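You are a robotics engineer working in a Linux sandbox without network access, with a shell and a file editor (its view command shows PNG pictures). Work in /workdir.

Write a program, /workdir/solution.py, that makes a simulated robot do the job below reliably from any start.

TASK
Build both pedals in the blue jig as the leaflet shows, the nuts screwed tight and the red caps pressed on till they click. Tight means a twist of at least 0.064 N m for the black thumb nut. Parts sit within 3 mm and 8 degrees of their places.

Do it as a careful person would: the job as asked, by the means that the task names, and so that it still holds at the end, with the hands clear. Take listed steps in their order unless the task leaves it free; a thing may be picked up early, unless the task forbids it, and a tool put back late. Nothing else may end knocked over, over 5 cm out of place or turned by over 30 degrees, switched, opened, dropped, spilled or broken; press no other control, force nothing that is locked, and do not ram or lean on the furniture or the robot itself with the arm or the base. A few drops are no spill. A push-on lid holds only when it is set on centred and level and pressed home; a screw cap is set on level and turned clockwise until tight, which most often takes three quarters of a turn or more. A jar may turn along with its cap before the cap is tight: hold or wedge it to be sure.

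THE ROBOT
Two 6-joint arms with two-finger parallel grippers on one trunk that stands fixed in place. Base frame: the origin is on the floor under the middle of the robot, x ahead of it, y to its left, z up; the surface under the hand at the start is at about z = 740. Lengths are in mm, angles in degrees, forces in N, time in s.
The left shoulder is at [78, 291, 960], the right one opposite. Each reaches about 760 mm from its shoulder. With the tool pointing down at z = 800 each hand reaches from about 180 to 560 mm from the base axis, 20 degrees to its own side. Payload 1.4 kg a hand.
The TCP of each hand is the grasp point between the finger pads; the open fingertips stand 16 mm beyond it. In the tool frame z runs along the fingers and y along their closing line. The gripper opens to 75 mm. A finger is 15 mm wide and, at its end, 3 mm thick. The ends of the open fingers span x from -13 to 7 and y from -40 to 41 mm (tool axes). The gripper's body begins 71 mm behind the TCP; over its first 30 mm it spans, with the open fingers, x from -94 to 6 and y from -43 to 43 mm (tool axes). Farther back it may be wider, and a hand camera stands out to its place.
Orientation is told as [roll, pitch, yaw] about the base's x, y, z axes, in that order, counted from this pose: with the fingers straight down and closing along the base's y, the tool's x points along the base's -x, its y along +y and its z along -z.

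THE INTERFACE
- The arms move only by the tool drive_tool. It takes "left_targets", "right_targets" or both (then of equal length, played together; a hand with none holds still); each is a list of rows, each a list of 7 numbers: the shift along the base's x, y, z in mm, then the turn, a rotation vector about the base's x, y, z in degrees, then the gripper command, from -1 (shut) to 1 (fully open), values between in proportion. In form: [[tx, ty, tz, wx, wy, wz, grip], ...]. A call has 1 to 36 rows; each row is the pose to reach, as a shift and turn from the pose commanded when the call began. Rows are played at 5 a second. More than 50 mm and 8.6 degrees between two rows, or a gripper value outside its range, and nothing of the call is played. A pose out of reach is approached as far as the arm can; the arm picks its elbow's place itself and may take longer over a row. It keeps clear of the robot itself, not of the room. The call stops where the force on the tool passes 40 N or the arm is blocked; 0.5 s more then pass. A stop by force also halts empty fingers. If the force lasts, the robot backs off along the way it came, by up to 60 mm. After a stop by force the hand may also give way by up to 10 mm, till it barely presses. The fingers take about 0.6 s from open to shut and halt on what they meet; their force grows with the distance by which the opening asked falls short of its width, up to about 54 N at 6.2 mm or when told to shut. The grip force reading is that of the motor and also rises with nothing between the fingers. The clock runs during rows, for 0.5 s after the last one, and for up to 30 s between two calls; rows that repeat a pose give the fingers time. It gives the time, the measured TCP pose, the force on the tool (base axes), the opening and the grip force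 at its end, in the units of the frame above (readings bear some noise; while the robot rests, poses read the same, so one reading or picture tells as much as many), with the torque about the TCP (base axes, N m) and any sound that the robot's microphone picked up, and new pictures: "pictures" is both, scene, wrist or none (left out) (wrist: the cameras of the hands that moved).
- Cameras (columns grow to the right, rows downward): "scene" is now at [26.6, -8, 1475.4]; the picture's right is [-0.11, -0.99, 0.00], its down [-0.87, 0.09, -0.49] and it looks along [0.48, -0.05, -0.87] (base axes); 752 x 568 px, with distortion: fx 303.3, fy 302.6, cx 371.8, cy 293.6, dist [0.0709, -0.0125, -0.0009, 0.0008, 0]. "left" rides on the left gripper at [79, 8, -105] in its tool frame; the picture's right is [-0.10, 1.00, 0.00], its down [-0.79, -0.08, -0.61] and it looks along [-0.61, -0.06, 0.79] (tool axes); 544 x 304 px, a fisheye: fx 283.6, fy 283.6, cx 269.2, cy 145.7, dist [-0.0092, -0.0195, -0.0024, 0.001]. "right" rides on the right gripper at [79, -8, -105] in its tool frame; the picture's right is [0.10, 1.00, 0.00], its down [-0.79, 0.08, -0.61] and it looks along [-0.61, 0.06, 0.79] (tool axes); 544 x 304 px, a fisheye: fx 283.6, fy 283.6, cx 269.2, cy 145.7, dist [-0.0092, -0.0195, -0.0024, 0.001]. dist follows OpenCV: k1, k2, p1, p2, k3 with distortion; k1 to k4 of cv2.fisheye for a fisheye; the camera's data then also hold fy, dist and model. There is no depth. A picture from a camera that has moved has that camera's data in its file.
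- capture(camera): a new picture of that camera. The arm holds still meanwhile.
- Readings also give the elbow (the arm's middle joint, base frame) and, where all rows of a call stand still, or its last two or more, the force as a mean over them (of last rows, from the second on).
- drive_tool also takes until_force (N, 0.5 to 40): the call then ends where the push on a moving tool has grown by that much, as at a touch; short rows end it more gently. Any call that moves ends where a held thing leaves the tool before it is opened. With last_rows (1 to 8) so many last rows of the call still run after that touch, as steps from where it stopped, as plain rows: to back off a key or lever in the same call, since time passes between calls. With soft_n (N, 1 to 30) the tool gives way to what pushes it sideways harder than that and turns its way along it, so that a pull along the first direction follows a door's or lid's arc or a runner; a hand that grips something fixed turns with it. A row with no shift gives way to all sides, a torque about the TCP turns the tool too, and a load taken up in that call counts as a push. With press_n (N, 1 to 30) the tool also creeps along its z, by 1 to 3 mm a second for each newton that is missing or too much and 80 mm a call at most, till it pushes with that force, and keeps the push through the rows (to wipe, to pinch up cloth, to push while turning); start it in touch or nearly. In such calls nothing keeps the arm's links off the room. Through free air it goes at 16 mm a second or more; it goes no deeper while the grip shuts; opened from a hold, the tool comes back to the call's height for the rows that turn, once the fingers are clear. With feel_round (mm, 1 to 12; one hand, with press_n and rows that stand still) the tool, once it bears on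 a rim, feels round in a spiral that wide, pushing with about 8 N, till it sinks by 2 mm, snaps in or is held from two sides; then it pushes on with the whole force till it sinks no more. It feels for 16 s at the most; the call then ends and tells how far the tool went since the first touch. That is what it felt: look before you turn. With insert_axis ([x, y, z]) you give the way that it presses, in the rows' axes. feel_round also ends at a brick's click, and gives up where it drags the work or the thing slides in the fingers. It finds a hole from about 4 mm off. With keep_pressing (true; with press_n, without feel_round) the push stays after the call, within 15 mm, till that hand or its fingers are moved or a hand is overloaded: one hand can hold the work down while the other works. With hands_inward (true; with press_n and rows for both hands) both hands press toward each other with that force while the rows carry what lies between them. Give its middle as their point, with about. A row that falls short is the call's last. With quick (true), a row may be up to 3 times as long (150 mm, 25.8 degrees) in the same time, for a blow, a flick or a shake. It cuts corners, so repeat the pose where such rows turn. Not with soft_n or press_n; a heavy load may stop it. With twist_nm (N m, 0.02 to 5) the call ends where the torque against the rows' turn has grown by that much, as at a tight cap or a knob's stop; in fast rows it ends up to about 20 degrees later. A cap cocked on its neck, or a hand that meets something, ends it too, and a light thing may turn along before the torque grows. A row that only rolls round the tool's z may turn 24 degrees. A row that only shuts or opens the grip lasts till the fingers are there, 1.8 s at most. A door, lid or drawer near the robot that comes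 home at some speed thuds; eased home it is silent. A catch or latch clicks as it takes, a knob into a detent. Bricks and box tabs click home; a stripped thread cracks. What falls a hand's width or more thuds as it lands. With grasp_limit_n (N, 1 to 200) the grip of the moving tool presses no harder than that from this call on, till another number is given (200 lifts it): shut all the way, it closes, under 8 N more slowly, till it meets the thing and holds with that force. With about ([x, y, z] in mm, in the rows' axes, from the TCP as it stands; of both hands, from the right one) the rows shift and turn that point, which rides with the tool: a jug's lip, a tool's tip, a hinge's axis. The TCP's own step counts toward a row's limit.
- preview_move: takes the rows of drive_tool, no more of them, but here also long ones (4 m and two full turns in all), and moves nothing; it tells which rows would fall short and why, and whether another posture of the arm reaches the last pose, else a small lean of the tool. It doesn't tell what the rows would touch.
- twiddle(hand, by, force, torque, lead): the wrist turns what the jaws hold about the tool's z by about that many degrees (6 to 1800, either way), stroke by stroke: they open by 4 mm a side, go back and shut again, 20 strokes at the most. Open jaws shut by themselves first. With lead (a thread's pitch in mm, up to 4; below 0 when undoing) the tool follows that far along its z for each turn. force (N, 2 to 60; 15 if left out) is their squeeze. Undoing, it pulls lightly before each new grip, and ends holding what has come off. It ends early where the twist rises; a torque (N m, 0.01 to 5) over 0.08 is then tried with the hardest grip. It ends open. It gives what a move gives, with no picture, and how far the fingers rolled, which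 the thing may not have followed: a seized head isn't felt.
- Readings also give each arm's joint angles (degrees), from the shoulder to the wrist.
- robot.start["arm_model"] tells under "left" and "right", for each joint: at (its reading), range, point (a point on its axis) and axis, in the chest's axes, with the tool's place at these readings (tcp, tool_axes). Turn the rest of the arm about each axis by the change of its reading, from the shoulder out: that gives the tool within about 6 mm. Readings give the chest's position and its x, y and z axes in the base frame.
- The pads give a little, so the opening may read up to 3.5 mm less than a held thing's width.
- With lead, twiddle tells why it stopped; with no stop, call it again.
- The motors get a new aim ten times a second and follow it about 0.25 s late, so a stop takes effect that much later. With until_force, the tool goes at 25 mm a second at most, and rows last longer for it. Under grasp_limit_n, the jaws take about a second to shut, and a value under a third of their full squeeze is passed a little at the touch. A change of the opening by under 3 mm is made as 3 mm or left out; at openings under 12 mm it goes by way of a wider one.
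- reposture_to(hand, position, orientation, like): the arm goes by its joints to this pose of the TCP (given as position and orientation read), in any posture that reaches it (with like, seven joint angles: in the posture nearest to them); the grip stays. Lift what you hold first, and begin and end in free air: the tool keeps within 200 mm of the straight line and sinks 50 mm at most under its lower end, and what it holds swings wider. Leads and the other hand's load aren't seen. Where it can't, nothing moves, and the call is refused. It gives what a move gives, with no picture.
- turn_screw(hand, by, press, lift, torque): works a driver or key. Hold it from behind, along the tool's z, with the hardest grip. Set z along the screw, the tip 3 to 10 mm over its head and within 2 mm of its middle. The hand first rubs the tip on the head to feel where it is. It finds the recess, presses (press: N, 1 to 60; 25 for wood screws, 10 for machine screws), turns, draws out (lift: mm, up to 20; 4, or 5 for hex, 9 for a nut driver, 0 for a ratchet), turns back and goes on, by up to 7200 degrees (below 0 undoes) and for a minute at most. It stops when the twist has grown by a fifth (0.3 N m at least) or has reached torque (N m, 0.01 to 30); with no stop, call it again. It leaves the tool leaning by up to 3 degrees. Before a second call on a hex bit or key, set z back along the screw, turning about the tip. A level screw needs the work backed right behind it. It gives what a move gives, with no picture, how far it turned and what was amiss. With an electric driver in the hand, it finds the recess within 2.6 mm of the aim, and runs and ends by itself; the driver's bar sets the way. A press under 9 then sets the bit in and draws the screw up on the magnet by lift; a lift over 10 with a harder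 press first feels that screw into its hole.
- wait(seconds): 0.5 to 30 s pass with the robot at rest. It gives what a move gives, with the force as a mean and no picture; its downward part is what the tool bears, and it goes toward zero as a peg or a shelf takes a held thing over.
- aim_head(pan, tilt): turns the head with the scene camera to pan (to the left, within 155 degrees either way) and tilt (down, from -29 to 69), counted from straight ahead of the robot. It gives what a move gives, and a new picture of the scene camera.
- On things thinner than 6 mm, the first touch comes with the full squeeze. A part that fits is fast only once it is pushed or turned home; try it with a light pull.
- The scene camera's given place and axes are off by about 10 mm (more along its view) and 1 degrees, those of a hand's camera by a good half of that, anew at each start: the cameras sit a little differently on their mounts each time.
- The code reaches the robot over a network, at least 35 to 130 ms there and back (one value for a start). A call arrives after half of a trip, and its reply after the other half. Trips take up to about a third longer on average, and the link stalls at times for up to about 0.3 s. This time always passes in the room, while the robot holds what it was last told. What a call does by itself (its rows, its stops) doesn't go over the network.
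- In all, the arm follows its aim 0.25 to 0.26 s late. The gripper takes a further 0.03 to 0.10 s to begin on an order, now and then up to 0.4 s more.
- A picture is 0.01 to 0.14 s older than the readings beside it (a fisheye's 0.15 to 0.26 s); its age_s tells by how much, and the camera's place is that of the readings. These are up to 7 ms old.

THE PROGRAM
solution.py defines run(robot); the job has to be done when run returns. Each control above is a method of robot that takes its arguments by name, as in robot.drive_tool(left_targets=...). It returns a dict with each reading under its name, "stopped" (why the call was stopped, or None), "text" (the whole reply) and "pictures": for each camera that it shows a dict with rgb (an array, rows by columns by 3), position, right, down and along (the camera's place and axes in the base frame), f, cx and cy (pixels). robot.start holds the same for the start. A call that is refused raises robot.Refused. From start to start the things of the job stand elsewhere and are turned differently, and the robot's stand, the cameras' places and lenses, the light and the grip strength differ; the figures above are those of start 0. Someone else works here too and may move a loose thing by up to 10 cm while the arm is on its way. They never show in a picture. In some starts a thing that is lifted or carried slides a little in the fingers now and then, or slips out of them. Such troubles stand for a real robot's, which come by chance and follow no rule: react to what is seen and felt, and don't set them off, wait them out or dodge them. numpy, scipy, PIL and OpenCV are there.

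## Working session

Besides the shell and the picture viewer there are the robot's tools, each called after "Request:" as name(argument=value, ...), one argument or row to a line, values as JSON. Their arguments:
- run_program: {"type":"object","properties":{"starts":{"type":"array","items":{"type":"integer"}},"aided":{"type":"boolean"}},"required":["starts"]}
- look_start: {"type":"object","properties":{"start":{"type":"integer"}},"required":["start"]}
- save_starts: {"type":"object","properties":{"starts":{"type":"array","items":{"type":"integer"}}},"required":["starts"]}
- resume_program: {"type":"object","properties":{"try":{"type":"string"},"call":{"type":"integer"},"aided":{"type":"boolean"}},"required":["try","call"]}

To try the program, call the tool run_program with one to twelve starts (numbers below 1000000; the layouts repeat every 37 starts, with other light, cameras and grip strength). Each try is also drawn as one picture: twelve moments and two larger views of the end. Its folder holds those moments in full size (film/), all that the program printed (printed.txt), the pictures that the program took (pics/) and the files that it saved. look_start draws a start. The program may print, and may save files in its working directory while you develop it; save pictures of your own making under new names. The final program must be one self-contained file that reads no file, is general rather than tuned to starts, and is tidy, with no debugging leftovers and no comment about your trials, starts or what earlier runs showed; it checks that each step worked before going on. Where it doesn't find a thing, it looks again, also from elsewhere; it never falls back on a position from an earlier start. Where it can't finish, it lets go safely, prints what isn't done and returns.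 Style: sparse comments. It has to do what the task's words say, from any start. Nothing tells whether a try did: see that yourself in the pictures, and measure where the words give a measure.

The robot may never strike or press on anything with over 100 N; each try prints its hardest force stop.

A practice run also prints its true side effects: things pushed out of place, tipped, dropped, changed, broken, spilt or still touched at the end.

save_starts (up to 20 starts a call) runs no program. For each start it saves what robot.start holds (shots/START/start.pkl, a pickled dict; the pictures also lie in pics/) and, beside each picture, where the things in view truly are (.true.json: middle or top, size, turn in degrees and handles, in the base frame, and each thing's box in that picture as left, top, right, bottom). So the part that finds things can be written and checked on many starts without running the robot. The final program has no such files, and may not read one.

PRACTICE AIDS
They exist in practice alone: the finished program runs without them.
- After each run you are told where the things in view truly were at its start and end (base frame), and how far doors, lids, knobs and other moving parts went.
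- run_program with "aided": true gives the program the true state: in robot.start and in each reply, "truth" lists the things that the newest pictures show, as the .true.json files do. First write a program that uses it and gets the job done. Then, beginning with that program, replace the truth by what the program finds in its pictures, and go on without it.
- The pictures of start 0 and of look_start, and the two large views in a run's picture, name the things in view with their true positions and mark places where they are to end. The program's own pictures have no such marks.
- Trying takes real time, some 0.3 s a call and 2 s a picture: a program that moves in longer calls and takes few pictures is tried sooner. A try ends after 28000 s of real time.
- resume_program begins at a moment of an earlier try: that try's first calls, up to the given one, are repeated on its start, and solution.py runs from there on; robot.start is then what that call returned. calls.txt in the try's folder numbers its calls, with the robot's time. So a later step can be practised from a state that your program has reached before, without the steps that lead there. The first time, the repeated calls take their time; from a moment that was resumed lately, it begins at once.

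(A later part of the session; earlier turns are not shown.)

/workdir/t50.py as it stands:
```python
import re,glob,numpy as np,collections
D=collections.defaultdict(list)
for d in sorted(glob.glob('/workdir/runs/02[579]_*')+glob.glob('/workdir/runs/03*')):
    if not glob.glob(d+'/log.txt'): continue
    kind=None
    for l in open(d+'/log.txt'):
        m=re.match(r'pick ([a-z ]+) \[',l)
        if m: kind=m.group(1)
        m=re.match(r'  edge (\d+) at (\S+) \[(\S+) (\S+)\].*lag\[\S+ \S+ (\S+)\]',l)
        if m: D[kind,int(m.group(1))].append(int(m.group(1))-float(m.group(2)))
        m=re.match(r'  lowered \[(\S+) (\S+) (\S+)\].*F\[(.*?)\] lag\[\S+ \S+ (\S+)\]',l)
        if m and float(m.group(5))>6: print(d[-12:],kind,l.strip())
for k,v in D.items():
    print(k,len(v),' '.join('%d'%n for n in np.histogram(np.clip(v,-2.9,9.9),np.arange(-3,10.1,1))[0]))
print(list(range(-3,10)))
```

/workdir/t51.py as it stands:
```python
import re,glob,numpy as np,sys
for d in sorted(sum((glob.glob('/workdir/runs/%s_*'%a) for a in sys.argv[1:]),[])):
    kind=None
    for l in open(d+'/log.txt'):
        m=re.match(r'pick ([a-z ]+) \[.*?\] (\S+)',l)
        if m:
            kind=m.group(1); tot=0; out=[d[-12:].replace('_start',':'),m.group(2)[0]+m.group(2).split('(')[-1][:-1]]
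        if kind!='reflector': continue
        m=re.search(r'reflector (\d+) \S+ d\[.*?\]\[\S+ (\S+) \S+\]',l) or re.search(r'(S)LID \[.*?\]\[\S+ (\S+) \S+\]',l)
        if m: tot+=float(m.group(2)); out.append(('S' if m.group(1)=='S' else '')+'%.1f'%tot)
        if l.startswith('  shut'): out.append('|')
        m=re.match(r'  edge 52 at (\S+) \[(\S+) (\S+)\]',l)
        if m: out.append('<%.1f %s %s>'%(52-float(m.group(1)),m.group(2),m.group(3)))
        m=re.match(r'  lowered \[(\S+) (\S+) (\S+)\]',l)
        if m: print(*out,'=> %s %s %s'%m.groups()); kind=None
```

Request:
run_program(
  starts=[186,189,191,197,198,203,205,206,212,213,214,219],
)

```text
start 186: the program ran to its end; ended at 1382 s after 717 calls; force stops 0; side effects: none; picture: runs/030_start186/film.png
truly, at the start (base frame, mm): pedal spindle middle [435.0, 205.0, 814.0], turned -90.0 degrees; green shaft seal middle [332.0, 80.0, 764.0], turned -90.0 degrees; large pedal bearing middle [332.0, -30.0, 765.0], turned -90.0 degrees; pedal body middle [536.0, 207.0, 792.0], turned 7.0 degrees; small pedal bearing middle [332.0, 135.0, 765.0], turned -90.0 degrees; brass bush middle [332.0, 25.0, 766.0], turned -90.0 degrees; amber reflector middle [420.0, 90.0, 782.0], turned -90.0 degrees; amber reflector middle [420.0, 145.0, 782.0], turned -90.0 degrees; pedal spindle middle [435.0, -355.0, 814.0], turned -90.0 degrees; green shaft seal middle [332.0, -230.0, 764.0], turned -90.0 degrees; large pedal bearing middle [332.0, -120.0, 765.0], turned -90.0 degrees; pedal body middle [321.0, -388.0, 792.0], turned -11.0 degrees; small pedal bearing middle [332.0, -285.0, 765.0], turned -90.0 degrees; brass bush middle [332.0, -175.0, 766.0], turned -90.0 degrees; amber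 reflector middle [420.0, -240.0, 782.0], turned -90.0 degrees; amber reflector middle [420.0, -295.0, 782.0], turned -90.0 degrees
truly, at the end (base frame, mm): green shaft seal middle [482.0, -12.0, 778.0], turned -75.0 degrees; pedal body middle [483.0, -12.0, 820.0], turned -89.0 degrees; amber reflector middle [483.0, -49.0, 824.0], turned -89.0 degrees; amber reflector middle [482.0, 25.0, 824.0], turned -89.0 degrees; pedal spindle middle [483.0, -139.0, 816.0], turned -91.0 degrees; green shaft seal middle [483.0, -139.0, 778.0], turned -16.0 degrees; pedal body middle [483.0, -139.0, 820.0], turned 90.0 degrees; amber reflector middle [483.0, -102.0, 824.0], turned -91.0 degrees; amber reflector middle [482.0, -176.0, 824.0], turned -91.0 degrees; red dust cap middle [483.0, -12.0, 870.0], turned -3.0 degrees; red dust cap middle [483.0, -139.0, 870.0], turned 101.0 degrees; folded red jersey middle [405.0, -575.0, 771.0], turned -89.0 degrees; folded red jersey middle [415.0, -571.0, 750.0], turned -91.0 degrees; new bearing middle [538.0, 413.0, 762.0], turned -90.0 degrees; scrap tin middle [625.0, 375.0, 754.0], turned -90.0 degrees; pedal parts board middle [420.0, -75.0, 755.0], turned -90.0 degrees
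Both pedals are built.

start 189: the program ran to its end; ended at 1244 s after 629 calls; force stops 0; side effects: none; picture: runs/030_start189/film.png
truly, at the start (base frame, mm): pedal spindle middle [435.0, 305.0, 814.0], turned -90.0 degrees; green shaft seal middle [332.0, 180.0, 764.0], turned -90.0 degrees; large pedal bearing middle [332.0, 70.0, 765.0], turned -90.0 degrees; pedal body middle [512.0, 240.0, 796.0], turned -90.0 degrees; small pedal bearing middle [332.0, 235.0, 765.0], turned -90.0 degrees; brass bush middle [332.0, 125.0, 766.0], turned -90.0 degrees; amber reflector middle [420.0, 190.0, 782.0], turned -90.0 degrees; amber reflector middle [420.0, 245.0, 782.0], turned -90.0 degrees; pedal spindle middle [435.0, -255.0, 814.0], turned -90.0 degrees; green shaft seal middle [332.0, -130.0, 764.0], turned -90.0 degrees; large pedal bearing middle [332.0, -20.0, 765.0], turned -90.0 degrees; pedal body middle [487.0, -156.0, 793.0], turned 140.0 degrees; small pedal bearing middle [332.0, -185.0, 765.0], turned -90.0 degrees; brass bush middle [332.0, -75.0, 766.0], turned -90.0 degrees; amber reflector middle [420.0, -140.0, 782.0], turned -90.0 degrees; amber reflector middle [420.0, -195.0, 782.0], turned -90.0 degrees
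truly, at the end (base frame, mm): pedal body middle [482.0, 89.0, 820.0], turned -89.0 degrees; amber reflector middle [483.0, 52.0, 824.0], turned -89.0 degrees; amber reflector middle [482.0, 126.0, 824.0], turned -90.0 degrees; green shaft seal middle [482.0, -39.0, 778.0], turned 12.0 degrees; pedal body middle [482.0, -39.0, 820.0], turned 91.0 degrees; amber reflector middle [482.0, -2.0, 824.0], turned -89.0 degrees; amber reflector middle [483.0, -76.0, 824.0], turned -90.0 degrees; red dust cap middle [482.0, 89.0, 870.0], turned 109.0 degrees; red dust cap middle [482.0, -39.0, 870.0], turned -23.0 degrees; folded red jersey middle [405.0, -475.0, 771.0], turned -89.0 degrees; folded red jersey middle [415.0, -471.0, 750.0], turned -91.0 degrees; new bearing middle [538.0, 513.0, 762.0], turned -90.0 degrees; scrap tin middle [625.0, 475.0, 754.0], turned -90.0 degrees
Both pedals are built.

start 191: the program ran to its end; ended at 1468 s after 732 calls; force stops 0; side effects: none; picture: runs/030_start191/film.png
truly, at the start (base frame, mm): pedal spindle middle [385.0, 255.0, 814.0], turned -90.0 degrees; green shaft seal middle [282.0, 130.0, 764.0], turned -90.0 degrees; large pedal bearing middle [282.0, 20.0, 765.0], turned -90.0 degrees; pedal body middle [542.0, 297.0, 753.0], turned 123.0 degrees; small pedal bearing middle [282.0, 185.0, 765.0], turned -90.0 degrees; brass bush middle [282.0, 75.0, 766.0], turned -90.0 degrees; amber reflector middle [370.0, 140.0, 782.0], turned -90.0 degrees; amber reflector middle [370.0, 195.0, 782.0], turned -90.0 degrees; pedal spindle middle [385.0, -305.0, 814.0], turned -90.0 degrees; green shaft seal middle [282.0, -180.0, 764.0], turned -90.0 degrees; large pedal bearing middle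 [282.0, -70.0, 765.0], turned -90.0 degrees; pedal body middle [340.0, -314.0, 792.0], turned 104.0 degrees; small pedal bearing middle [282.0, -235.0, 765.0], turned -90.0 degrees; brass bush middle [282.0, -125.0, 766.0], turned -90.0 degrees; amber reflector middle [370.0, -190.0, 782.0], turned -90.0 degrees; amber reflector middle [370.0, -245.0, 782.0], turned -90.0 degrees
truly, at the end (base frame, mm): pedal body middle [432.0, 40.0, 820.0], turned 90.0 degrees; amber reflector middle [432.0, 3.0, 824.0], turned -89.0 degrees; amber reflector middle [432.0, 77.0, 824.0], turned -89.0 degrees; pedal spindle middle [432.0, -89.0, 816.0], turned -92.0 degrees; green shaft seal middle [432.0, -89.0, 778.0], turned -15.0 degrees; pedal body middle [433.0, -89.0, 820.0], turned -90.0 degrees; amber reflector middle [433.0, -52.0, 824.0], turned -89.0 degrees; amber reflector middle [432.0, -126.0, 824.0], turned -90.0 degrees; red dust cap middle [432.0, 40.0, 870.0], turned 56.0 degrees; red dust cap middle [433.0, -89.0, 870.0], turned 88.0 degrees; folded red jersey middle [355.0, -525.0, 771.0], turned -89.0 degrees; folded red jersey middle [365.0, -520.0, 750.0], turned -91.0 degrees; new bearing middle [488.0, 463.0, 762.0], turned -90.0 degrees; scrap tin middle [575.0, 425.0, 754.0], turned -90.0 degrees
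Trying again: the body slipped out of the fingers
Trying again: the body slipped out of the fingers
Both pedals are built.

start 197: the program ran to its end; ended at 1379 s after 706 calls; force stops 0; side effects: none; picture: runs/030_start197/film.png
truly, at the start (base frame, mm): pedal spindle middle [435.0, 305.0, 814.0], turned -90.0 degrees; green shaft seal middle [332.0, 180.0, 764.0], turned -90.0 degrees; large pedal bearing middle [332.0, 70.0, 765.0], turned -90.0 degrees; pedal body middle [462.0, 218.0, 792.0], turned 99.0 degrees; small pedal bearing middle [332.0, 235.0, 765.0], turned -90.0 degrees; brass bush middle [332.0, 125.0, 766.0], turned -90.0 degrees; amber reflector middle [420.0, 190.0, 782.0], turned -90.0 degrees; amber reflector middle [420.0, 245.0, 782.0], turned -90.0 degrees; pedal spindle middle [435.0, -255.0, 814.0], turned -90.0 degrees; green shaft seal middle [332.0, -130.0, 764.0], turned -90.0 degrees; large pedal bearing middle [332.0, -20.0, 765.0], turned -90.0 degrees; pedal body middle [575.0, -136.0, 780.0], turned -104.0 degrees; small pedal bearing middle [332.0, -185.0, 765.0], turned -90.0 degrees; brass bush middle [332.0, -75.0, 766.0], turned -90.0 degrees; amber reflector middle [420.0, -140.0, 782.0], turned -90.0 degrees; amber reflector middle [420.0, -195.0, 782.0], turned -90.0 degrees
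truly, at the end (base frame, mm): pedal body middle [482.0, 89.0, 820.0], turned 91.0 degrees; amber reflector middle [483.0, 52.0, 824.0], turned -89.0 degrees; amber reflector middle [482.0, 126.0, 824.0], turned -89.0 degrees; green shaft seal middle [482.0, -39.0, 778.0], turned -92.0 degrees; pedal body middle [482.0, -39.0, 820.0], turned -90.0 degrees; amber reflector middle [482.0, -2.0, 824.0], turned -92.0 degrees; amber reflector middle [482.0, -76.0, 824.0], turned -90.0 degrees; red dust cap middle [482.0, 89.0, 870.0], turned -125.0 degrees; red dust cap middle [482.0, -39.0, 870.0], turned -67.0 degrees; folded red jersey middle [405.0, -475.0, 771.0], turned -89.0 degrees; folded red jersey middle [415.0, -471.0, 750.0], turned -91.0 degrees; new bearing middle [538.0, 513.0, 762.0], turned -90.0 degrees; scrap tin middle [625.0, 475.0, 754.0], turned -90.0 degrees
Both pedals are built.

start 198: the program ran to its end; ended at 1279 s after 650 calls; force stops 0; side effects: none; picture: runs/030_start198/film.png
truly, at the start (base frame, mm): pedal spindle middle [385.0, 305.0, 814.0], turned -90.0 degrees; green shaft seal middle [282.0, 180.0, 764.0], turned -90.0 degrees; large pedal bearing middle [282.0, 70.0, 765.0], turned -90.0 degrees; pedal body middle [328.0, 172.0, 792.0], turned 92.0 degrees; small pedal bearing middle [282.0, 235.0, 765.0], turned -90.0 degrees; brass bush middle [282.0, 125.0, 766.0], turned -90.0 degrees; amber reflector middle [370.0, 190.0, 782.0], turned -90.0 degrees; amber reflector middle [370.0, 245.0, 782.0], turned -90.0 degrees; pedal spindle middle [385.0, -255.0, 814.0], turned -90.0 degrees; green shaft seal middle [282.0, -130.0, 764.0], turned -90.0 degrees; large pedal bearing middle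 [282.0, -20.0, 765.0], turned -90.0 degrees; pedal body middle [432.0, -276.0, 792.0], turned 75.0 degrees; small pedal bearing middle [282.0, -185.0, 765.0], turned -90.0 degrees; brass bush middle [282.0, -75.0, 766.0], turned -90.0 degrees; amber reflector middle [370.0, -140.0, 782.0], turned -90.0 degrees; amber reflector middle [370.0, -195.0, 782.0], turned -90.0 degrees
truly, at the end (base frame, mm): pedal body middle [432.0, 89.0, 820.0], turned 91.0 degrees; amber reflector middle [433.0, 52.0, 824.0], turned -89.0 degrees; amber reflector middle [432.0, 127.0, 824.0], turned -89.0 degrees; green shaft seal middle [432.0, -39.0, 778.0], turned 163.0 degrees; pedal body middle [432.0, -39.0, 820.0], turned 90.0 degrees; amber reflector middle [432.0, -2.0, 824.0], turned -90.0 degrees; amber reflector middle [432.0, -76.0, 824.0], turned -90.0 degrees; red dust cap middle [432.0, 89.0, 870.0], turned -115.0 degrees; red dust cap middle [432.0, -39.0, 870.0], turned -169.0 degrees; folded red jersey middle [355.0, -475.0, 771.0], turned -89.0 degrees; folded red jersey middle [365.0, -470.0, 750.0], turned -91.0 degrees; new bearing middle [488.0, 513.0, 762.0], turned -90.0 degrees; scrap tin middle [575.0, 475.0, 754.0], turned -90.0 degrees; yellow cloth middle [637.0, -383.0, 760.0], its own corners [[664.0, -509.0, 741.0], [631.0, -378.0, 741.0], [518.0, -288.0, 741.0], [736.0, -362.0, 741.0]], 31% lying open
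Both pedals are built.

start 203: the program ran to its end; ended at 1327 s after 690 calls; force stops 0; side effects: none; picture: runs/030_start203/film.png
truly, at the start (base frame, mm): pedal spindle middle [435.0, 205.0, 814.0], turned -90.0 degrees; green shaft seal middle [332.0, 80.0, 764.0], turned -90.0 degrees; large pedal bearing middle [332.0, -30.0, 765.0], turned -90.0 degrees; pedal body middle [520.0, 175.0, 792.0], turned 111.0 degrees; small pedal bearing middle [332.0, 135.0, 765.0], turned -90.0 degrees; brass bush middle [332.0, 25.0, 766.0], turned -90.0 degrees; amber reflector middle [420.0, 90.0, 782.0], turned -90.0 degrees; amber reflector middle [420.0, 145.0, 782.0], turned -90.0 degrees; pedal spindle middle [435.0, -355.0, 814.0], turned -90.0 degrees; green shaft seal middle [332.0, -230.0, 764.0], turned -90.0 degrees; large pedal bearing middle [332.0, -120.0, 765.0], turned -90.0 degrees; pedal body middle [523.0, -256.0, 792.0], turned -29.0 degrees; small pedal bearing middle [332.0, -285.0, 765.0], turned -90.0 degrees; brass bush middle [332.0, -175.0, 766.0], turned -90.0 degrees; amber reflector middle [420.0, -240.0, 782.0], turned -90.0 degrees; amber reflector middle [420.0, -295.0, 782.0], turned -90.0 degrees
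truly, at the end (base frame, mm): pedal body middle [483.0, -11.0, 820.0], turned 91.0 degrees; amber reflector middle [483.0, -48.0, 824.0], turned -89.0 degrees; amber reflector middle [482.0, 26.0, 824.0], turned -88.0 degrees; pedal spindle middle [482.0, -139.0, 816.0], turned -90.0 degrees; green shaft seal middle [482.0, -139.0, 778.0], turned -15.0 degrees; pedal body middle [482.0, -139.0, 820.0], turned 90.0 degrees; amber reflector middle [482.0, -102.0, 824.0], turned -90.0 degrees; amber reflector middle [482.0, -176.0, 824.0], turned -90.0 degrees; red dust cap middle [482.0, -11.0, 870.0], turned -6.0 degrees; red dust cap middle [482.0, -139.0, 870.0], turned 116.0 degrees; folded red jersey middle [405.0, -575.0, 771.0], turned -89.0 degrees; folded red jersey middle [415.0, -570.0, 750.0], turned -91.0 degrees; new bearing middle [538.0, 413.0, 762.0], turned -90.0 degrees; scrap tin middle [625.0, 375.0, 754.0], turned -90.0 degrees; pedal parts board middle [420.0, -75.0, 755.0], turned -90.0 degrees; pedal jig middle [482.0, -75.0, 773.0], turned -90.0 degrees
Trying again: the body slipped out of the fingers
Both pedals are built.

start 205: the program ran to its end; ended at 1293 s after 672 calls; force stops 0; side effects: none; picture: runs/030_start205/film.png
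truly, at the start (base frame, mm): pedal spindle middle [435.0, 255.0, 814.0], turned -90.0 degrees; green shaft seal middle [332.0, 130.0, 764.0], turned -90.0 degrees; large pedal bearing middle [332.0, 20.0, 765.0], turned -90.0 degrees; pedal body middle [492.0, 206.0, 792.0], turned -178.0 degrees; small pedal bearing middle [332.0, 185.0, 765.0], turned -90.0 degrees; brass bush middle [332.0, 75.0, 766.0], turned -90.0 degrees; amber reflector middle [420.0, 140.0, 782.0], turned -90.0 degrees; amber reflector middle [420.0, 195.0, 782.0], turned -90.0 degrees; pedal spindle middle [435.0, -305.0, 814.0], turned -90.0 degrees; green shaft seal middle [332.0, -180.0, 764.0], turned -90.0 degrees; large pedal bearing middle [332.0, -70.0, 765.0], turned -90.0 degrees; pedal body middle [378.0, -65.0, 792.0], turned 98.0 degrees; small pedal bearing middle [332.0, -235.0, 765.0], turned -90.0 degrees; brass bush middle [332.0, -125.0, 766.0], turned -90.0 degrees; amber reflector middle [420.0, -190.0, 782.0], turned -90.0 degrees; amber reflector middle [420.0, -245.0, 782.0], turned -90.0 degrees
truly, at the end (base frame, mm): pedal body middle [482.0, 39.0, 820.0], turned 90.0 degrees; amber reflector middle [483.0, 2.0, 824.0], turned -91.0 degrees; amber reflector middle [482.0, 76.0, 824.0], turned -92.0 degrees; pedal spindle middle [482.0, -89.0, 816.0], turned -90.0 degrees; green shaft seal middle [482.0, -89.0, 778.0], turned -87.0 degrees; pedal body middle [482.0, -89.0, 820.0], turned 90.0 degrees; amber reflector middle [482.0, -52.0, 824.0], turned -90.0 degrees; amber reflector middle [482.0, -126.0, 824.0], turned -90.0 degrees; red dust cap middle [482.0, 39.0, 870.0], turned -175.0 degrees; red dust cap middle [482.0, -89.0, 870.0], turned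 41.0 degrees; folded red jersey middle [405.0, -525.0, 771.0], turned -89.0 degrees; folded red jersey middle [415.0, -520.0, 750.0], turned -91.0 degrees; new bearing middle [538.0, 463.0, 762.0], turned -90.0 degrees; scrap tin middle [625.0, 425.0, 754.0], turned -90.0 degrees
Trying again: the cap is not where it was
Both pedals are built.

start 206: the program ran to its end; ended at 1364 s after 706 calls; force stops 0; side effects: none; picture: runs/030_start206/film.png
truly, at the start (base frame, mm): pedal spindle middle [435.0, 255.0, 814.0], turned -90.0 degrees; green shaft seal middle [332.0, 130.0, 764.0], turned -90.0 degrees; large pedal bearing middle [332.0, 20.0, 765.0], turned -90.0 degrees; pedal body middle [483.0, 178.0, 793.0], turned 177.0 degrees; small pedal bearing middle [332.0, 185.0, 765.0], turned -90.0 degrees; brass bush middle [332.0, 75.0, 766.0], turned -90.0 degrees; amber reflector middle [420.0, 140.0, 782.0], turned -90.0 degrees; amber reflector middle [420.0, 195.0, 782.0], turned -90.0 degrees; pedal spindle middle [435.0, -305.0, 814.0], turned -90.0 degrees; green shaft seal middle [332.0, -180.0, 764.0], turned -90.0 degrees; large pedal bearing middle [332.0, -70.0, 765.0], turned -90.0 degrees; pedal body middle [382.0, -332.0, 792.0], turned 69.0 degrees; small pedal bearing middle [332.0, -235.0, 765.0], turned -90.0 degrees; brass bush middle [332.0, -125.0, 766.0], turned -90.0 degrees; amber reflector middle [420.0, -190.0, 782.0], turned -90.0 degrees; amber reflector middle [420.0, -245.0, 782.0], turned -90.0 degrees
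truly, at the end (base frame, mm): pedal body middle [482.0, 39.0, 820.0], turned 90.0 degrees; amber reflector middle [482.0, 3.0, 824.0], turned -90.0 degrees; amber reflector middle [482.0, 77.0, 824.0], turned -90.0 degrees; green shaft seal middle [482.0, -89.0, 778.0], turned -1.0 degrees; pedal body middle [482.0, -89.0, 820.0], turned 90.0 degrees; amber reflector middle [482.0, -52.0, 824.0], turned -90.0 degrees; amber reflector middle [482.0, -126.0, 824.0], turned -90.0 degrees; red dust cap middle [482.0, 39.0, 870.0], turned 141.0 degrees; red dust cap middle [482.0, -89.0, 870.0], turned -44.0 degrees; folded red jersey middle [405.0, -525.0, 771.0], turned -89.0 degrees; folded red jersey middle [415.0, -521.0, 750.0], turned -91.0 degrees; new bearing middle [538.0, 463.0, 762.0], turned -90.0 degrees; scrap tin middle [625.0, 425.0, 754.0], turned -90.0 degrees
Both pedals are built.

start 212: the program ran to its end; ended at 1420 s after 681 calls; force stops 0; side effects: none; picture: runs/030_start212/film.png
truly, at the start (base frame, mm): pedal spindle middle [435.0, 205.0, 814.0], turned -90.0 degrees; green shaft seal middle [332.0, 80.0, 764.0], turned -90.0 degrees; large pedal bearing middle [332.0, -30.0, 765.0], turned -90.0 degrees; pedal body middle [574.0, 137.0, 780.0], turned 103.0 degrees; small pedal bearing middle [332.0, 135.0, 765.0], turned -90.0 degrees; brass bush middle [332.0, 25.0, 766.0], turned -90.0 degrees; amber reflector middle [420.0, 90.0, 782.0], turned -90.0 degrees; amber reflector middle [420.0, 145.0, 782.0], turned -90.0 degrees; pedal spindle middle [435.0, -355.0, 814.0], turned -90.0 degrees; green shaft seal middle [332.0, -230.0, 764.0], turned -90.0 degrees; large pedal bearing middle [332.0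, -120.0, 765.0], turned -90.0 degrees; pedal body middle [362.0, -421.0, 780.0], turned 176.0 degrees; small pedal bearing middle [332.0, -285.0, 765.0], turned -90.0 degrees; brass bush middle [332.0, -175.0, 766.0], turned -90.0 degrees; amber reflector middle [420.0, -240.0, 782.0], turned -90.0 degrees; amber reflector middle [420.0, -295.0, 782.0], turned -90.0 degrees
truly, at the end (base frame, mm): pedal body middle [482.0, -11.0, 820.0], turned 91.0 degrees; amber reflector middle [483.0, -48.0, 824.0], turned -90.0 degrees; amber reflector middle [482.0, 26.0, 824.0], turned -90.0 degrees; pedal spindle middle [482.0, -139.0, 816.0], turned -91.0 degrees; green shaft seal middle [483.0, -138.0, 778.0], turned -16.0 degrees; pedal body middle [482.0, -139.0, 820.0], turned -89.0 degrees; amber reflector middle [482.0, -102.0, 824.0], turned -90.0 degrees; amber reflector middle [483.0, -176.0, 824.0], turned -90.0 degrees; red dust cap middle [482.0, -11.0, 870.0], turned -150.0 degrees; red dust cap middle [482.0, -139.0, 870.0], turned -37.0 degrees; folded red jersey middle [405.0, -575.0, 771.0], turned -89.0 degrees; folded red jersey middle [415.0, -570.0, 750.0], turned -91.0 degrees; new bearing middle [538.0, 413.0, 762.0], turned -90.0 degrees; pedal parts board middle [420.0, -75.0, 755.0], turned -90.0 degrees; scrap tin middle [625.0, 375.0, 754.0], turned -90.0 degrees; pedal jig middle [482.0, -75.0, 773.0], turned -90.0 degrees
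Both pedals are built.

start 213: the program ran to its end; ended at 1363 s after 696 calls; force stops 0; side effects: none; picture: runs/030_start213/film.png
truly, at the start (base frame, mm): pedal spindle middle [435.0, 255.0, 814.0], turned -90.0 degrees; green shaft seal middle [332.0, 130.0, 764.0], turned -90.0 degrees; large pedal bearing middle [332.0, 20.0, 765.0], turned -90.0 degrees; pedal body middle [536.0, 235.0, 792.0], turned 11.0 degrees; small pedal bearing middle [332.0, 185.0, 765.0], turned -90.0 degrees; brass bush middle [332.0, 75.0, 766.0], turned -90.0 degrees; amber reflector middle [420.0, 140.0, 782.0], turned -90.0 degrees; amber reflector middle [420.0, 195.0, 782.0], turned -90.0 degrees; pedal spindle middle [435.0, -305.0, 814.0], turned -90.0 degrees; green shaft seal middle [332.0, -180.0, 764.0], turned -90.0 degrees; large pedal bearing middle [332.0, -70.0, 765.0], turned -90.0 degrees; pedal body middle [491.0, -211.0, 793.0], turned -54.0 degrees; small pedal bearing middle [332.0, -235.0, 765.0], turned -90.0 degrees; brass bush middle [332.0, -125.0, 766.0], turned -90.0 degrees; amber reflector middle [420.0, -190.0, 782.0], turned -90.0 degrees; amber reflector middle [420.0, -245.0, 782.0], turned -90.0 degrees
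truly, at the end (base frame, mm): pedal body middle [482.0, 39.0, 820.0], turned -90.0 degrees; amber reflector middle [482.0, 2.0, 824.0], turned -90.0 degrees; amber reflector middle [483.0, 76.0, 824.0], turned -89.0 degrees; pedal spindle middle [482.0, -89.0, 816.0], turned -92.0 degrees; green shaft seal middle [482.0, -89.0, 778.0], turned -18.0 degrees; pedal body middle [482.0, -89.0, 820.0], turned -90.0 degrees; amber reflector middle [482.0, -52.0, 824.0], turned -89.0 degrees; amber reflector middle [482.0, -126.0, 824.0], turned -90.0 degrees; red dust cap middle [482.0, 39.0, 870.0], turned -126.0 degrees; red dust cap middle [482.0, -89.0, 870.0], turned -160.0 degrees; folded red jersey middle [405.0, -525.0, 771.0], turned -89.0 degrees; folded red jersey middle [415.0, -521.0, 750.0], turned -91.0 degrees; new bearing middle [538.0, 463.0, 762.0], turned -90.0 degrees; scrap tin middle [625.0, 425.0, 754.0], turned -90.0 degrees
Trying again: the cap did not reach its seat
Both pedals are built.

start 214: the program ran to its end; ended at 1322 s after 686 calls; force stops 0; side effects: none; picture: runs/030_start214/film.png
truly, at the start (base frame, mm): pedal spindle middle [485.0, 305.0, 814.0], turned -90.0 degrees; green shaft seal middle [382.0, 180.0, 764.0], turned -90.0 degrees; large pedal bearing middle [382.0, 70.0, 765.0], turned -90.0 degrees; pedal body middle [599.0, 275.0, 792.0], turned 136.0 degrees; small pedal bearing middle [382.0, 235.0, 765.0], turned -90.0 degrees; brass bush middle [382.0, 125.0, 766.0], turned -90.0 degrees; amber reflector middle [470.0, 190.0, 782.0], turned -90.0 degrees; amber reflector middle [470.0, 245.0, 782.0], turned -90.0 degrees; pedal spindle middle [485.0, -255.0, 814.0], turned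 -90.0 degrees; green shaft seal middle [382.0, -130.0, 764.0], turned -90.0 degrees; large pedal bearing middle [382.0, -20.0, 765.0], turned -90.0 degrees; pedal body middle [506.0, -309.0, 780.0], turned 5.0 degrees; small pedal bearing middle [382.0, -185.0, 765.0], turned -90.0 degrees; brass bush middle [382.0, -75.0, 766.0], turned -90.0 degrees; amber reflector middle [470.0, -140.0, 782.0], turned -90.0 degrees; amber reflector middle [470.0, -195.0, 782.0], turned -90.0 degrees
truly, at the end (base frame, mm): pedal body middle [533.0, 90.0, 820.0], turned 90.0 degrees; amber reflector middle [532.0, 53.0, 824.0], turned -92.0 degrees; amber reflector middle [533.0, 127.0, 824.0], turned -89.0 degrees; pedal spindle middle [532.0, -39.0, 816.0], turned -92.0 degrees; green shaft seal middle [532.0, -39.0, 778.0], turned -77.0 degrees; pedal body middle [532.0, -39.0, 820.0], turned 91.0 degrees; amber reflector middle [532.0, -2.0, 824.0], turned -89.0 degrees; amber reflector middle [533.0, -76.0, 824.0], turned -89.0 degrees; red dust cap middle [533.0, 90.0, 870.0], turned 50.0 degrees; red dust cap middle [532.0, -39.0, 870.0], turned 158.0 degrees; folded red jersey middle [455.0, -475.0, 771.0], turned -89.0 degrees; folded red jersey middle [465.0, -470.0, 750.0], turned -91.0 degrees; new bearing middle [588.0, 513.0, 762.0], turned -90.0 degrees
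Both pedals are built.

start 219: the program ran to its end; ended at 1536 s after 805 calls; force stops 0; side effects: none; picture: runs/030_start219/film.png
truly, at the start (base frame, mm): pedal spindle middle [485.0, 305.0, 814.0], turned -90.0 degrees; green shaft seal middle [382.0, 180.0, 764.0], turned -90.0 degrees; large pedal bearing middle [382.0, 70.0, 765.0], turned -90.0 degrees; pedal body middle [535.0, 311.0, 792.0], turned 103.0 degrees; small pedal bearing middle [382.0, 235.0, 765.0], turned -90.0 degrees; brass bush middle [382.0, 125.0, 766.0], turned -90.0 degrees; amber reflector middle [470.0, 190.0, 782.0], turned -90.0 degrees; amber reflector middle [470.0, 245.0, 782.0], turned -90.0 degrees; pedal spindle middle [485.0, -255.0, 814.0], turned -90.0 degrees; green shaft seal middle [382.0, -130.0, 764.0], turned -90.0 degrees; large pedal bearing middle [382.0, -20.0, 765.0], turned -90.0 degrees; pedal body middle [564.0, -240.0, 793.0], turned 72.0 degrees; small pedal bearing middle [382.0, -185.0, 765.0], turned -90.0 degrees; brass bush middle [382.0, -75.0, 766.0], turned -90.0 degrees; amber reflector middle [470.0, -140.0, 782.0], turned -90.0 degrees; amber reflector middle [470.0, -195.0, 782.0], turned -90.0 degrees
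truly, at the end (base frame, mm): green shaft seal middle [533.0, 89.0, 778.0], turned -107.0 degrees; pedal body middle [533.0, 89.0, 820.0], turned 91.0 degrees; amber reflector middle [533.0, 52.0, 824.0], turned -89.0 degrees; amber reflector middle [533.0, 126.0, 824.0], turned -89.0 degrees; pedal spindle middle [532.0, -39.0, 816.0], turned -91.0 degrees; green shaft seal middle [533.0, -39.0, 778.0], turned -75.0 degrees; pedal body middle [533.0, -39.0, 820.0], turned 91.0 degrees; amber reflector middle [532.0, -2.0, 824.0], turned -90.0 degrees; amber reflector middle [533.0, -76.0, 824.0], turned -89.0 degrees; red dust cap middle [533.0, 89.0, 870.0], turned -28.0 degrees; red dust cap middle [533.0, -39.0, 870.0], turned -26.0 degrees; folded red jersey middle [455.0, -475.0, 771.0], turned -89.0 degrees; folded red jersey middle [465.0, -471.0, 750.0], turned -91.0 degrees; new bearing middle [588.0, 513.0, 762.0], turned -90.0 degrees
Both pedals are built.
```

```bash
cd /workdir; for r in 191 203; do echo == $r; grep -n -B16 -A8 "raised: the body slipped" runs/030_start$r/log.txt | grep -v "^--" | cut -c1-190; done
```

```text
== 191
142-    miss 0.3 0.1 1.1 [0.0 -0.1 -0.0] gap 19.3 F[0.1 0.1 0.6] lag[0.4 0.4 0.5]
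143-  down [0.2 0.5 0.4][0.1 -0.1 0.0] gap 19.3 F[-0.1 -0.9 4.5] lag[0.2 0.5 2.9]
144-  #54 c177 l 1015 0.90 e[0.2 0.9 -0.1][0.0 0.0 -0.0]
145-  hunt body [('0.33', '[43.0 6.0]'), ('0.13', '[357.0 302.0]'), ('0.06', '[287.0 -300.0]')]
146-  #55 c179 l 614 0.93 e[-0.2 -0.9 -0.2][0.1 0.0 -0.2]
147-  inspect body [51.4 2.5 10.0] -> [69.3 34.0 12.4] [-0.5 -0.9 0.0] merit 0.73 (0.44 0.71 0.07) lead 0.16
148-route body r(60,45)(120,-45) g[0.0 36.0] d0 to[55.0 -70.0] > l(-135,20)(-75,20) g[0.0 71.0] d0 to[149.8 64.0] 7.7  (c179 t376 r523)
149-pick body [69.3 34.0 12.4] r(60,45)(120,-45) g[0.0 36.0] d0 to[55.0 -70.0] (c179 t376 r523)
150-  #56 c182 r 947 0.66 e[0.7 0.8 0.6][0.2 -0.2 0.1] | body 420 0.56 d[-0.1 -0.1 0.3][0.2 -0.1 0.2]
151-  #57 c184 r 876 0.63 e[0.2 0.4 0.1][-0.1 -0.0 -0.0] | body 283 0.41 d[-0.1 -0.2 -1.0][-0.9 0.0 0.0]
152-    miss -0.3 -0.5 0.1 [0.6 0.1 0.0] gap 28.1 F[-1.2 0.2 0.8] lag[0.6 -1.4 -0.2]
153-  shut gap 19.3 F[-1.9 -0.7 5.1] lag[0.4 -0.1 -0.0]
154-  #58 c187 r 715 0.70 e[0.0 -0.2 -0.4][0.0 0.0 -0.0] | body 293 0.53 d[0.4 0.1 -0.0][-0.3 0.0 0.1]
155-set down body [55.0 -70.0 0.0] [0.0 0.0 1.0] (c187 t396 r547)
156-  TEXT c188 stopped in row 4 (right hand): the held thing left the tool; the commanded pose is now the measured one
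157-  STOP stopped in row 4 (right hand): the held thing left the tool; the commanded pose is now the measured one
158:  raised: the body slipped out of the fingers
159-TROUBLE the body slipped out of the fingers (c190 t403 r552)
160-  #59 c193 r 898 0.86 e[0.5 -0.4 -0.3][-0.2 -0.1 -0.1]
161-  hunt body [('0.38', '[359.0 -18.0]'), ('0.34', '[385.0 -288.0]'), ('0.33', '[57.0 6.0]')]
162-  #60 c195 r 674 0.77 e[-1.0 0.6 -0.5][0.2 0.2 0.1]
163-  inspect body [74.9 11.0 10.0] -> [80.8 34.6 13.3] [-0.5 -0.9 0.0] merit 0.57 (0.38 0.75 0.13) lead 0.08
164-  #61 c197 r 560 0.87 e[0.2 0.8 0.9][0.2 -0.1 -0.0]
165-  inspect body [62.7 1.6 13.8] -> [80.9 34.6 13.4] [-0.5 -0.9 0.0] merit 0.59 (0.44 0.66 0.12) lead 0.13
166-route body r(61,40)(120,-50) g[0.0 41.0] d0 to[55.0 -70.0] > l(-135,20)(-75,20) g[0.0 71.0] d0 to[149.8 64.0] 7.8  (c197 t419 r578)
212-  work in 3 5.5 gap 25.7 F[1.8 -1.1 7.0] lag[1.3 -3.6 4.6]
213-  work in 4 0.9 gap 25.7 F[-6.3 2.6 -1.5] lag[0.9 -2.5 -0.2]
214-  edge 7 at 0.9 [1.6 -0.7] gap 25.7 F[-6.3 2.6 -1.5] lag[0.9 -2.5 -0.2]
215-  lowered [0.6 -2.4 0.4] gap 25.7 F[-2.0 0.9 1.6] lag[0.0 -2.5 2.0]
216-  #80 c254 l 696 0.93 e[-0.1 -0.5 0.3][-0.1 0.2 -0.1]
217-  in seat body [-0.3 0.2 0.3] 0.55 280 True
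218-== checkpoint (c255 t544 r778) {'drive_tool': 402, 'aim_head': 3, 'capture': 150, 'wait': 4}
219-route body r(-91,20)(75,20) g[0.0 71.0] d0 to[149.8 -64.0] 0.4  (c255 t544 r778)
220-pick body [57.9 -289.2 0.2] r(-91,20)(75,20) g[0.0 71.0] d0 to[149.8 -64.0] (c255 t544 r778)
221-  #81 c258 r 409 0.91 e[-0.3 -0.7 0.3][-0.2 0.0 -0.0] | body 268 0.58 d[-0.8 -0.5 -0.3][-0.4 0.6 -0.0]
222-  #82 c260 r 588 0.86 e[-0.5 0.2 0.1][0.0 0.0 0.0] | body 316 0.48 d[0.4 0.4 0.3][0.1 -0.3 -0.0]
223-    miss 0.1 -0.2 0.4 [0.3 0.4 0.1] gap 34.9 F[-0.6 0.2 1.7] lag[0.3 -0.1 0.6]
224-  shut gap 25.4 F[0.5 0.3 -0.3] lag[-0.1 -0.4 -0.1]
225-  #83 c263 r 446 0.90 e[-0.1 -0.2 -0.2][-0.1 0.0 0.0] | body 302 0.46 d[-0.2 0.5 0.3][-0.4 -0.1 0.0]
226-  TEXT c264 stopped in row 5 (right hand): the held thing left the tool; the commanded pose is now the measured one
227-  STOP stopped in row 5 (right hand): the held thing left the tool; the commanded pose is now the measured one
228:  raised: the body slipped out of the fingers
229-TROUBLE the body slipped out of the fingers (c266 t566 r801)
230-  #84 c268 r 579 0.74 e[-0.2 0.5 -0.5][0.2 -0.0 0.1]
231-  hunt body [('0.31', '[67.0 -264.0]'), ('0.05', '[283.0 124.0]'), ('0.04', '[371.0 60.0]')]
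232-  #85 c270 r 886 0.77 e[0.9 -0.4 0.2][0.0 -0.0 -0.0]
233-  inspect body [63.3 -282.4 10.0] -> [57.4 -290.4 0.1] [0.0 -0.0 1.0] merit 0.51 (0.51 0.39 0.12) lead 0.63
234-route body r(-70,30)(90,30) g[0.0 71.0] d0 to[149.8 -64.0] 1.3  (c270 t574 r813)
235-pick body [57.4 -290.4 0.1] r(-70,30)(90,30) g[0.0 71.0] d0 to[149.8 -64.0] (c270 t574 r813)
236-  #86 c272 r 368 0.93 e[0.1 -0.5 1.2][-0.1 0.0 0.0] | body 219 0.69 d[0.0 -0.1 0.3][-0.5 -0.2 -0.2]
== 203
155-  edge 10 at 6.8 [-0.0 -0.3] gap 25.4 F[1.4 -2.2 3.4] lag[0.2 0.3 2.9]
156-  work in 0 1.7 gap 25.4 F[3.1 -2.4 -0.5] lag[0.6 -0.6 0.3]
157-  edge 7 at 1.7 [4.1 -1.4] gap 25.4 F[3.1 -2.4 -0.5] lag[0.6 -0.6 0.3]
158-  lowered [2.7 -3.1 1.1] gap 25.4 F[2.3 -2.2 -1.2] lag[2.5 -1.9 2.7]
159-  #60 c192 l 803 0.90 e[-0.2 -0.5 -0.5][-0.1 -0.0 0.0]
160-  in seat body [-0.0 0.0 0.1] 0.60 337 True
161-== checkpoint (c193 t373 r518) {'drive_tool': 270, 'aim_head': 4, 'capture': 98, 'wait': 3}
162-route body r(-44,20)(75,20) g[0.0 71.0] d0 to[149.8 -64.0] 0.7  (c193 t373 r518)
163-pick body [191.1 -180.7 -0.4] r(-44,20)(75,20) g[0.0 71.0] d0 to[149.8 -64.0] (c193 t373 r518)
164-  #61 c196 r 425 0.92 e[0.1 -0.4 0.6][-0.1 0.0 -0.0] | body 262 0.61 d[-0.2 -0.0 0.4][-0.3 0.0 -0.2]
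165-  #62 c198 r 501 0.91 e[0.1 -0.3 0.0][0.0 0.0 -0.1] | body 309 0.52 d[-0.5 0.2 0.4][-0.1 0.2 0.0]
166-    miss -0.4 -0.9 0.4 [0.1 -0.1 -0.1] gap 35.1 F[-0.1 -0.7 1.2] lag[-0.6 -0.1 0.9]
167-  shut gap 25.4 F[2.8 0.4 1.8] lag[0.0 0.2 -0.1]
168-  #63 c201 r 454 0.98 e[-0.2 -0.3 -0.6][-0.0 0.1 -0.0] | body 295 0.56 d[0.0 1.2 -0.2][-0.9 -0.1 0.3]
169-  TEXT c202 stopped in row 5 (right hand): the held thing left the tool; the commanded pose is now the measured one
170-  STOP stopped in row 5 (right hand): the held thing left the tool; the commanded pose is now the measured one
171:  raised: the body slipped out of the fingers
172-TROUBLE the body slipped out of the fingers (c204 t396 r544)
173-  #64 c206 r 522 0.71 e[-0.2 -0.0 -0.7][-0.0 0.2 0.0]
174-  hunt body [('0.39', '[89.0 176.0]'), ('0.32', '[225.0 -134.0]'), ('0.31', '[389.0 238.0]')]
175-  #65 c208 r 905 0.82 e[0.4 -0.1 0.1][0.1 -0.1 -0.1]
176-  inspect body [188.8 -156.4 10.0] -> [186.9 -172.7 -0.2] [-0.0 -0.0 1.0] merit 0.62 (0.59 0.43 0.11) lead 0.66
177-route body r(-29,30)(60,30) g[0.0 71.0] d0 to[149.8 -64.0] 1.3  (c208 t405 r557)
178-pick body [186.9 -172.7 -0.2] r(-29,30)(60,30) g[0.0 71.0] d0 to[149.8 -64.0] (c208 t405 r557)
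179-  #66 c210 r 383 0.93 e[0.0 -0.6 0.5][-0.1 -0.0 -0.0] | body 258 0.67 d[0.4 -0.7 0.0][-0.5 -0.1 -0.1]
```

```bash
cd /workdir && grep -h -E "JAM|probe" runs/030_*/log.txt | cut -c1-120 | sort | awk '{print $1,$2}' | tr '\n' ';'; echo; python3 t50.py; python3 t51.py 030 | cut -c1-170; grep -c SLID runs/030_*/log.txt | tr '\n' ' '
```

```text
JAM [1.9;probe 4.8;probe 5.3;probe 5.5;probe 5.8;probe 5.9;probe 6.4;probe 6.5;
/025_start39 large bearing lowered [5.4 -3.4 14.0] gap 20.3 F[0.3 0.1 1.8] lag[4.3 -4.0 6.5]
/025_start40 small bearing lowered [7.1 -2.6 19.8] gap 16.3 F[1.7 -1.3 7.4] lag[6.7 -3.1 7.7]
027_start113 reflector lowered [3.6 1.1 19.7] gap 6.1 F[-3.9 1.7 10.7] lag[2.5 -0.1 11.3]
029_start172 reflector lowered [-1.5 5.0 26.7] gap 6.3 F[-4.4 2.6 27.5] lag[-1.9 5.4 17.8]
029_start179 reflector lowered [27.1 -0.8 41.4] gap 6.5 F[-2.8 3.5 14.8] lag[23.9 -0.1 32.5]
('spindle', 16) 72 0 0 0 0 0 0 0 10 44 15 3 0 0
('spindle', 11) 72 0 0 0 0 0 0 0 16 38 16 2 0 0
('spindle', 5) 72 0 0 0 0 0 0 2 23 47 0 0 0 0
('seal', 100) 72 0 0 0 0 0 0 0 13 40 14 4 1 0
('large bearing', 96) 72 0 0 0 0 0 0 2 10 24 22 11 3 0
('body', 96) 71 0 0 0 0 0 0 0 1 7 29 25 6 3
('body', 89) 71 0 0 0 0 0 0 0 0 15 23 24 8 1
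('body', 10) 82 0 0 5 7 0 6 41 17 5 1 0 0 0
('body', 7) 80 0 1 3 5 0 0 3 21 32 15 0 0 0
('small bearing', 22) 71 0 0 0 0 1 2 5 29 18 14 2 0 0
('bush', 16) 66 0 0 0 0 2 1 3 16 24 15 4 1 0
('nut', 8) 76 11 0 0 1 34 19 11 0 0 0 0 0 0
('cap', 23) 63 0 0 0 0 0 0 6 9 23 17 3 5 0
('cap', 7) 66 3 0 0 0 0 1 37 13 11 0 0 0 1
('reflector', 52) 123 0 0 0 0 2 2 3 29 51 28 8 0 0
[-3, -2, -1, 0, 1, 2, 3, 4, 5, 6, 7, 8, 9]
030:186 r0,15 -0.3 0.1 0.0 0.0 | 0.0 -0.6 -0.2 <6.6 0.1 -0.4> => -0.2 -0.7 9.6
030:186 r0,20 -0.4 -0.1 | -0.2 -0.9 -0.7 <6.0 0.2 -0.1> => -0.3 0.0 9.2
030:186 r0,30 -0.3 0.0 -0.1 | 0.0 -0.2 0.0 <6.8 -0.3 -0.3> => -0.5 -0.2 8.2
030:186 l0,25 0.0 -0.1 -0.1 -0.1 | 0.0 -0.5 -0.7 -0.6 <5.1 0.1 0.0> => 0.1 0.1 8.2
030:189 r0,20 -0.4 0.0 | 0.0 -0.2 -0.1 -0.2 -0.1 <6.3 -0.6 -0.5> => 0.4 -0.6 10.9
030:189 r0,25 0.0 -0.1 | -0.1 0.0 -0.1 -0.2 -0.3 <4.8 0.4 -0.1> => -0.0 -0.0 10.1
030:189 l0,20 -0.2 -0.1 | -0.1 -0.3 <4.6 2.5 -2.4> => 1.9 -2.3 36.0
030:189 l0,15 -0.3 0.0 | -0.1 -0.5 <5.4 0.2 -1.0> => -0.3 -0.5 9.3
030:191 r0,15 -0.4 0.0 | 0.0 -0.2 -0.2 -0.2 -0.3 <6.1 0.0 0.7> => -0.2 -0.2 9.9
030:191 r0,15 -0.3 -0.1 | -0.1 -0.3 -0.3 -0.2 -0.4 <5.7 0.1 0.7> => 0.4 0.6 9.3
030:191 l0,15 -0.2 -0.1 | -0.2 -0.6 <7.4 0.7 -0.0> => -0.1 0.5 9.0
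030:191 l0,15 -0.3 -0.1 | -0.1 -0.7 -0.7 -0.8 -0.8 <5.3 0.5 0.1> => 0.3 0.2 10.0
030:197 r0,15 -0.4 0.0 0.0 0.1 | 0.1 -0.3 <5.5 -0.2 0.3> => -0.3 -0.1 9.0
030:197 r0,25 -0.4 -0.2 | -0.4 -0.3 -0.1 -0.6 -0.7 <6.6 0.4 -0.2> => 0.2 0.1 9.6
030:197 l0,20 -0.3 0.0 | 0.0 -0.2 <5.8 -0.2 -0.5> => -0.1 -0.1 10.1
030:197 l0,15 -0.3 0.1 0.0 0.0 | 0.0 -0.6 <7.2 0.1 -0.2> => -0.0 -0.2 9.6
030:198 r0,15 -0.3 0.0 0.0 0.0 | -0.1 -0.4 <5.6 0.5 0.8> => -0.3 -0.2 9.1
030:198 r0,15 -0.3 0.1 | 0.1 -0.2 -0.2 -0.2 -0.2 <5.0 0.4 0.1> => -0.2 0.0 10.0
030:198 l0,15 -0.2 -0.1 | 0.0 -0.6 -0.6 -0.6 -0.6 <5.8 0.2 0.2> => 0.2 0.3 9.6
030:198 l0,15 -0.3 -0.1 -0.1 -0.1 | 0.1 -0.5 -0.5 <5.2 0.6 0.4> => 0.4 0.5 10.1
030:203 r0,15 -0.4 0.0 | 0.0 -0.1 <6.3 -0.2 0.3> => -0.1 0.3 7.8
030:203 r0,15 -0.3 0.0 | 0.0 0.3 0.2 <5.2 -0.0 0.6> => -0.3 0.5 9.7
030:203 r0,25 -0.2 0.0 -0.1 0.1 | 0.0 -0.5 <5.5 0.0 0.1> => 0.0 -0.0 9.6
030:203 l0,20 -0.2 -0.2 | -0.2 -0.8 -0.8 -0.7 -0.8 <6.6 0.6 0.4> => 0.2 0.4 9.2
030:205 r0,15 -0.3 0.0 | 0.0 -0.2 -0.2 <5.2 -0.3 0.1> => -0.1 -0.1 8.9
030:205 r0,20 -0.4 0.0 | -0.1 -0.4 <5.5 0.9 -0.4> => 0.4 0.1 8.1
030:205 l0,25 -0.3 0.0 | 0.1 0.3 -0.1 <5.2 0.4 0.2> => 0.3 0.3 10.4
030:205 l0,15 -0.4 -0.1 | -0.0 -0.7 <3.7 0.3 -0.5> => 0.2 -0.2 10.3
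030:206 r0,15 -0.2 0.1 | -0.0 -0.3 -0.4 <4.3 0.9 0.1> => -0.0 -0.2 9.5
030:206 r0,20 -0.3 -0.1 | -0.2 -0.7 -0.6 <5.6 0.1 -0.2> => 0.9 0.3 9.6
030:206 l0,20 -0.4 -0.1 | -0.1 -0.5 -0.6 -0.7 <5.5 -0.3 0.2> => -0.6 -0.2 9.9
030:206 l0,15 -0.4 -0.1 | -0.1 -0.6 -0.6 <5.2 -0.4 0.5> => 0.0 0.6 10.4
030:212 r0,15 -0.4 0.0 | -0.1 -0.4 -0.4 -0.4 -0.5 <5.3 0.8 0.0> => 0.7 0.3 9.6
030:212 r0,15 -0.3 0.0 | 0.0 -0.4 -0.4 -0.3 -0.5 <6.3 0.4 0.9> => -0.2 0.9 9.0
030:212 r0,25 -0.2 0.3 | 0.3 0.0 <7.1 -0.7 -0.0> => 0.3 0.1 10.1
030:212 l0,20 -0.2 0.0 | 0.1 -0.5 <4.5 0.0 -0.4> => 0.2 -0.0 10.1
030:213 r0,15 -0.4 0.0 0.1 | 0.1 -0.1 0.0 0.1 -0.1 <5.1 0.6 -0.3> => 0.3 -0.2 10.3
030:213 r0,20 -0.5 0.1 | 0.1 -0.3 <6.8 0.2 0.3> => 0.5 -0.0 8.9
030:213 l0,25 -0.4 -0.1 | -0.1 -0.2 -0.1 <4.2 0.2 0.6> => 0.4 0.3 10.6
030:213 l0,15 -0.2 0.0 -0.1 | -0.1 -0.8 -0.8 -0.8 -0.8 <4.8 0.1 0.7> => -0.1 0.7 10.3
030:214 r0,25 -0.4 -0.1 | -0.4 -0.7 <5.5 0.6 -0.4> => 0.4 0.4 9.0
030:214 r0,35 -0.4 0.0 0.0 | 0.0 -0.3 -0.3 -0.3 -0.2 <4.7 -0.2 0.1> => 0.4 -0.3 10.0
030:214 l0,30 -0.3 -0.2 | -0.3 -0.5 -0.6 -0.7 -0.7 <5.9 -0.1 0.3> => -0.1 0.7 10.2
030:214 l0,20 -0.3 -0.1 | -0.1 -0.6 -0.7 <5.8 -0.3 0.1> => 0.3 0.5 9.6
030:219 r0,25 -0.5 -0.2 | -0.2 -0.5 -0.5 -0.5 -0.5 <5.9 -0.8 -1.3> => 0.9 -0.0 10.6
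030:219 r0,35 -0.4 0.1 | 0.1 -0.2 -0.2 0.1 <5.1 -0.8 -0.4> => -0.3 -0.6 9.3
030:219 l0,25 -0.3 0.0 | 0.0 -0.1 -0.1 <6.4 0.1 0.2> => 0.1 0.2 9.9
030:219 l0,20 -0.3 -0.1 | -0.1 -0.6 -0.6 -0.6 -0.6 <5.0 -0.4 0.4> => -0.2 1.0 10.2
runs/030_start186/log.txt:0 runs/030_start189/log.txt:0 runs/030_start191/log.txt:0 runs/030_start197/log.txt:0 runs/030_start198/log.txt:0 runs/030_start203/log.txt:0 runs/030_start205/log.txt:0 runs/030_start206/log.txt:0 runs/030_start212/log.txt:0 runs/030_start213/log.txt:0 runs/030_start214/log.txt:1 runs/030_start219/log.txt:0 
```

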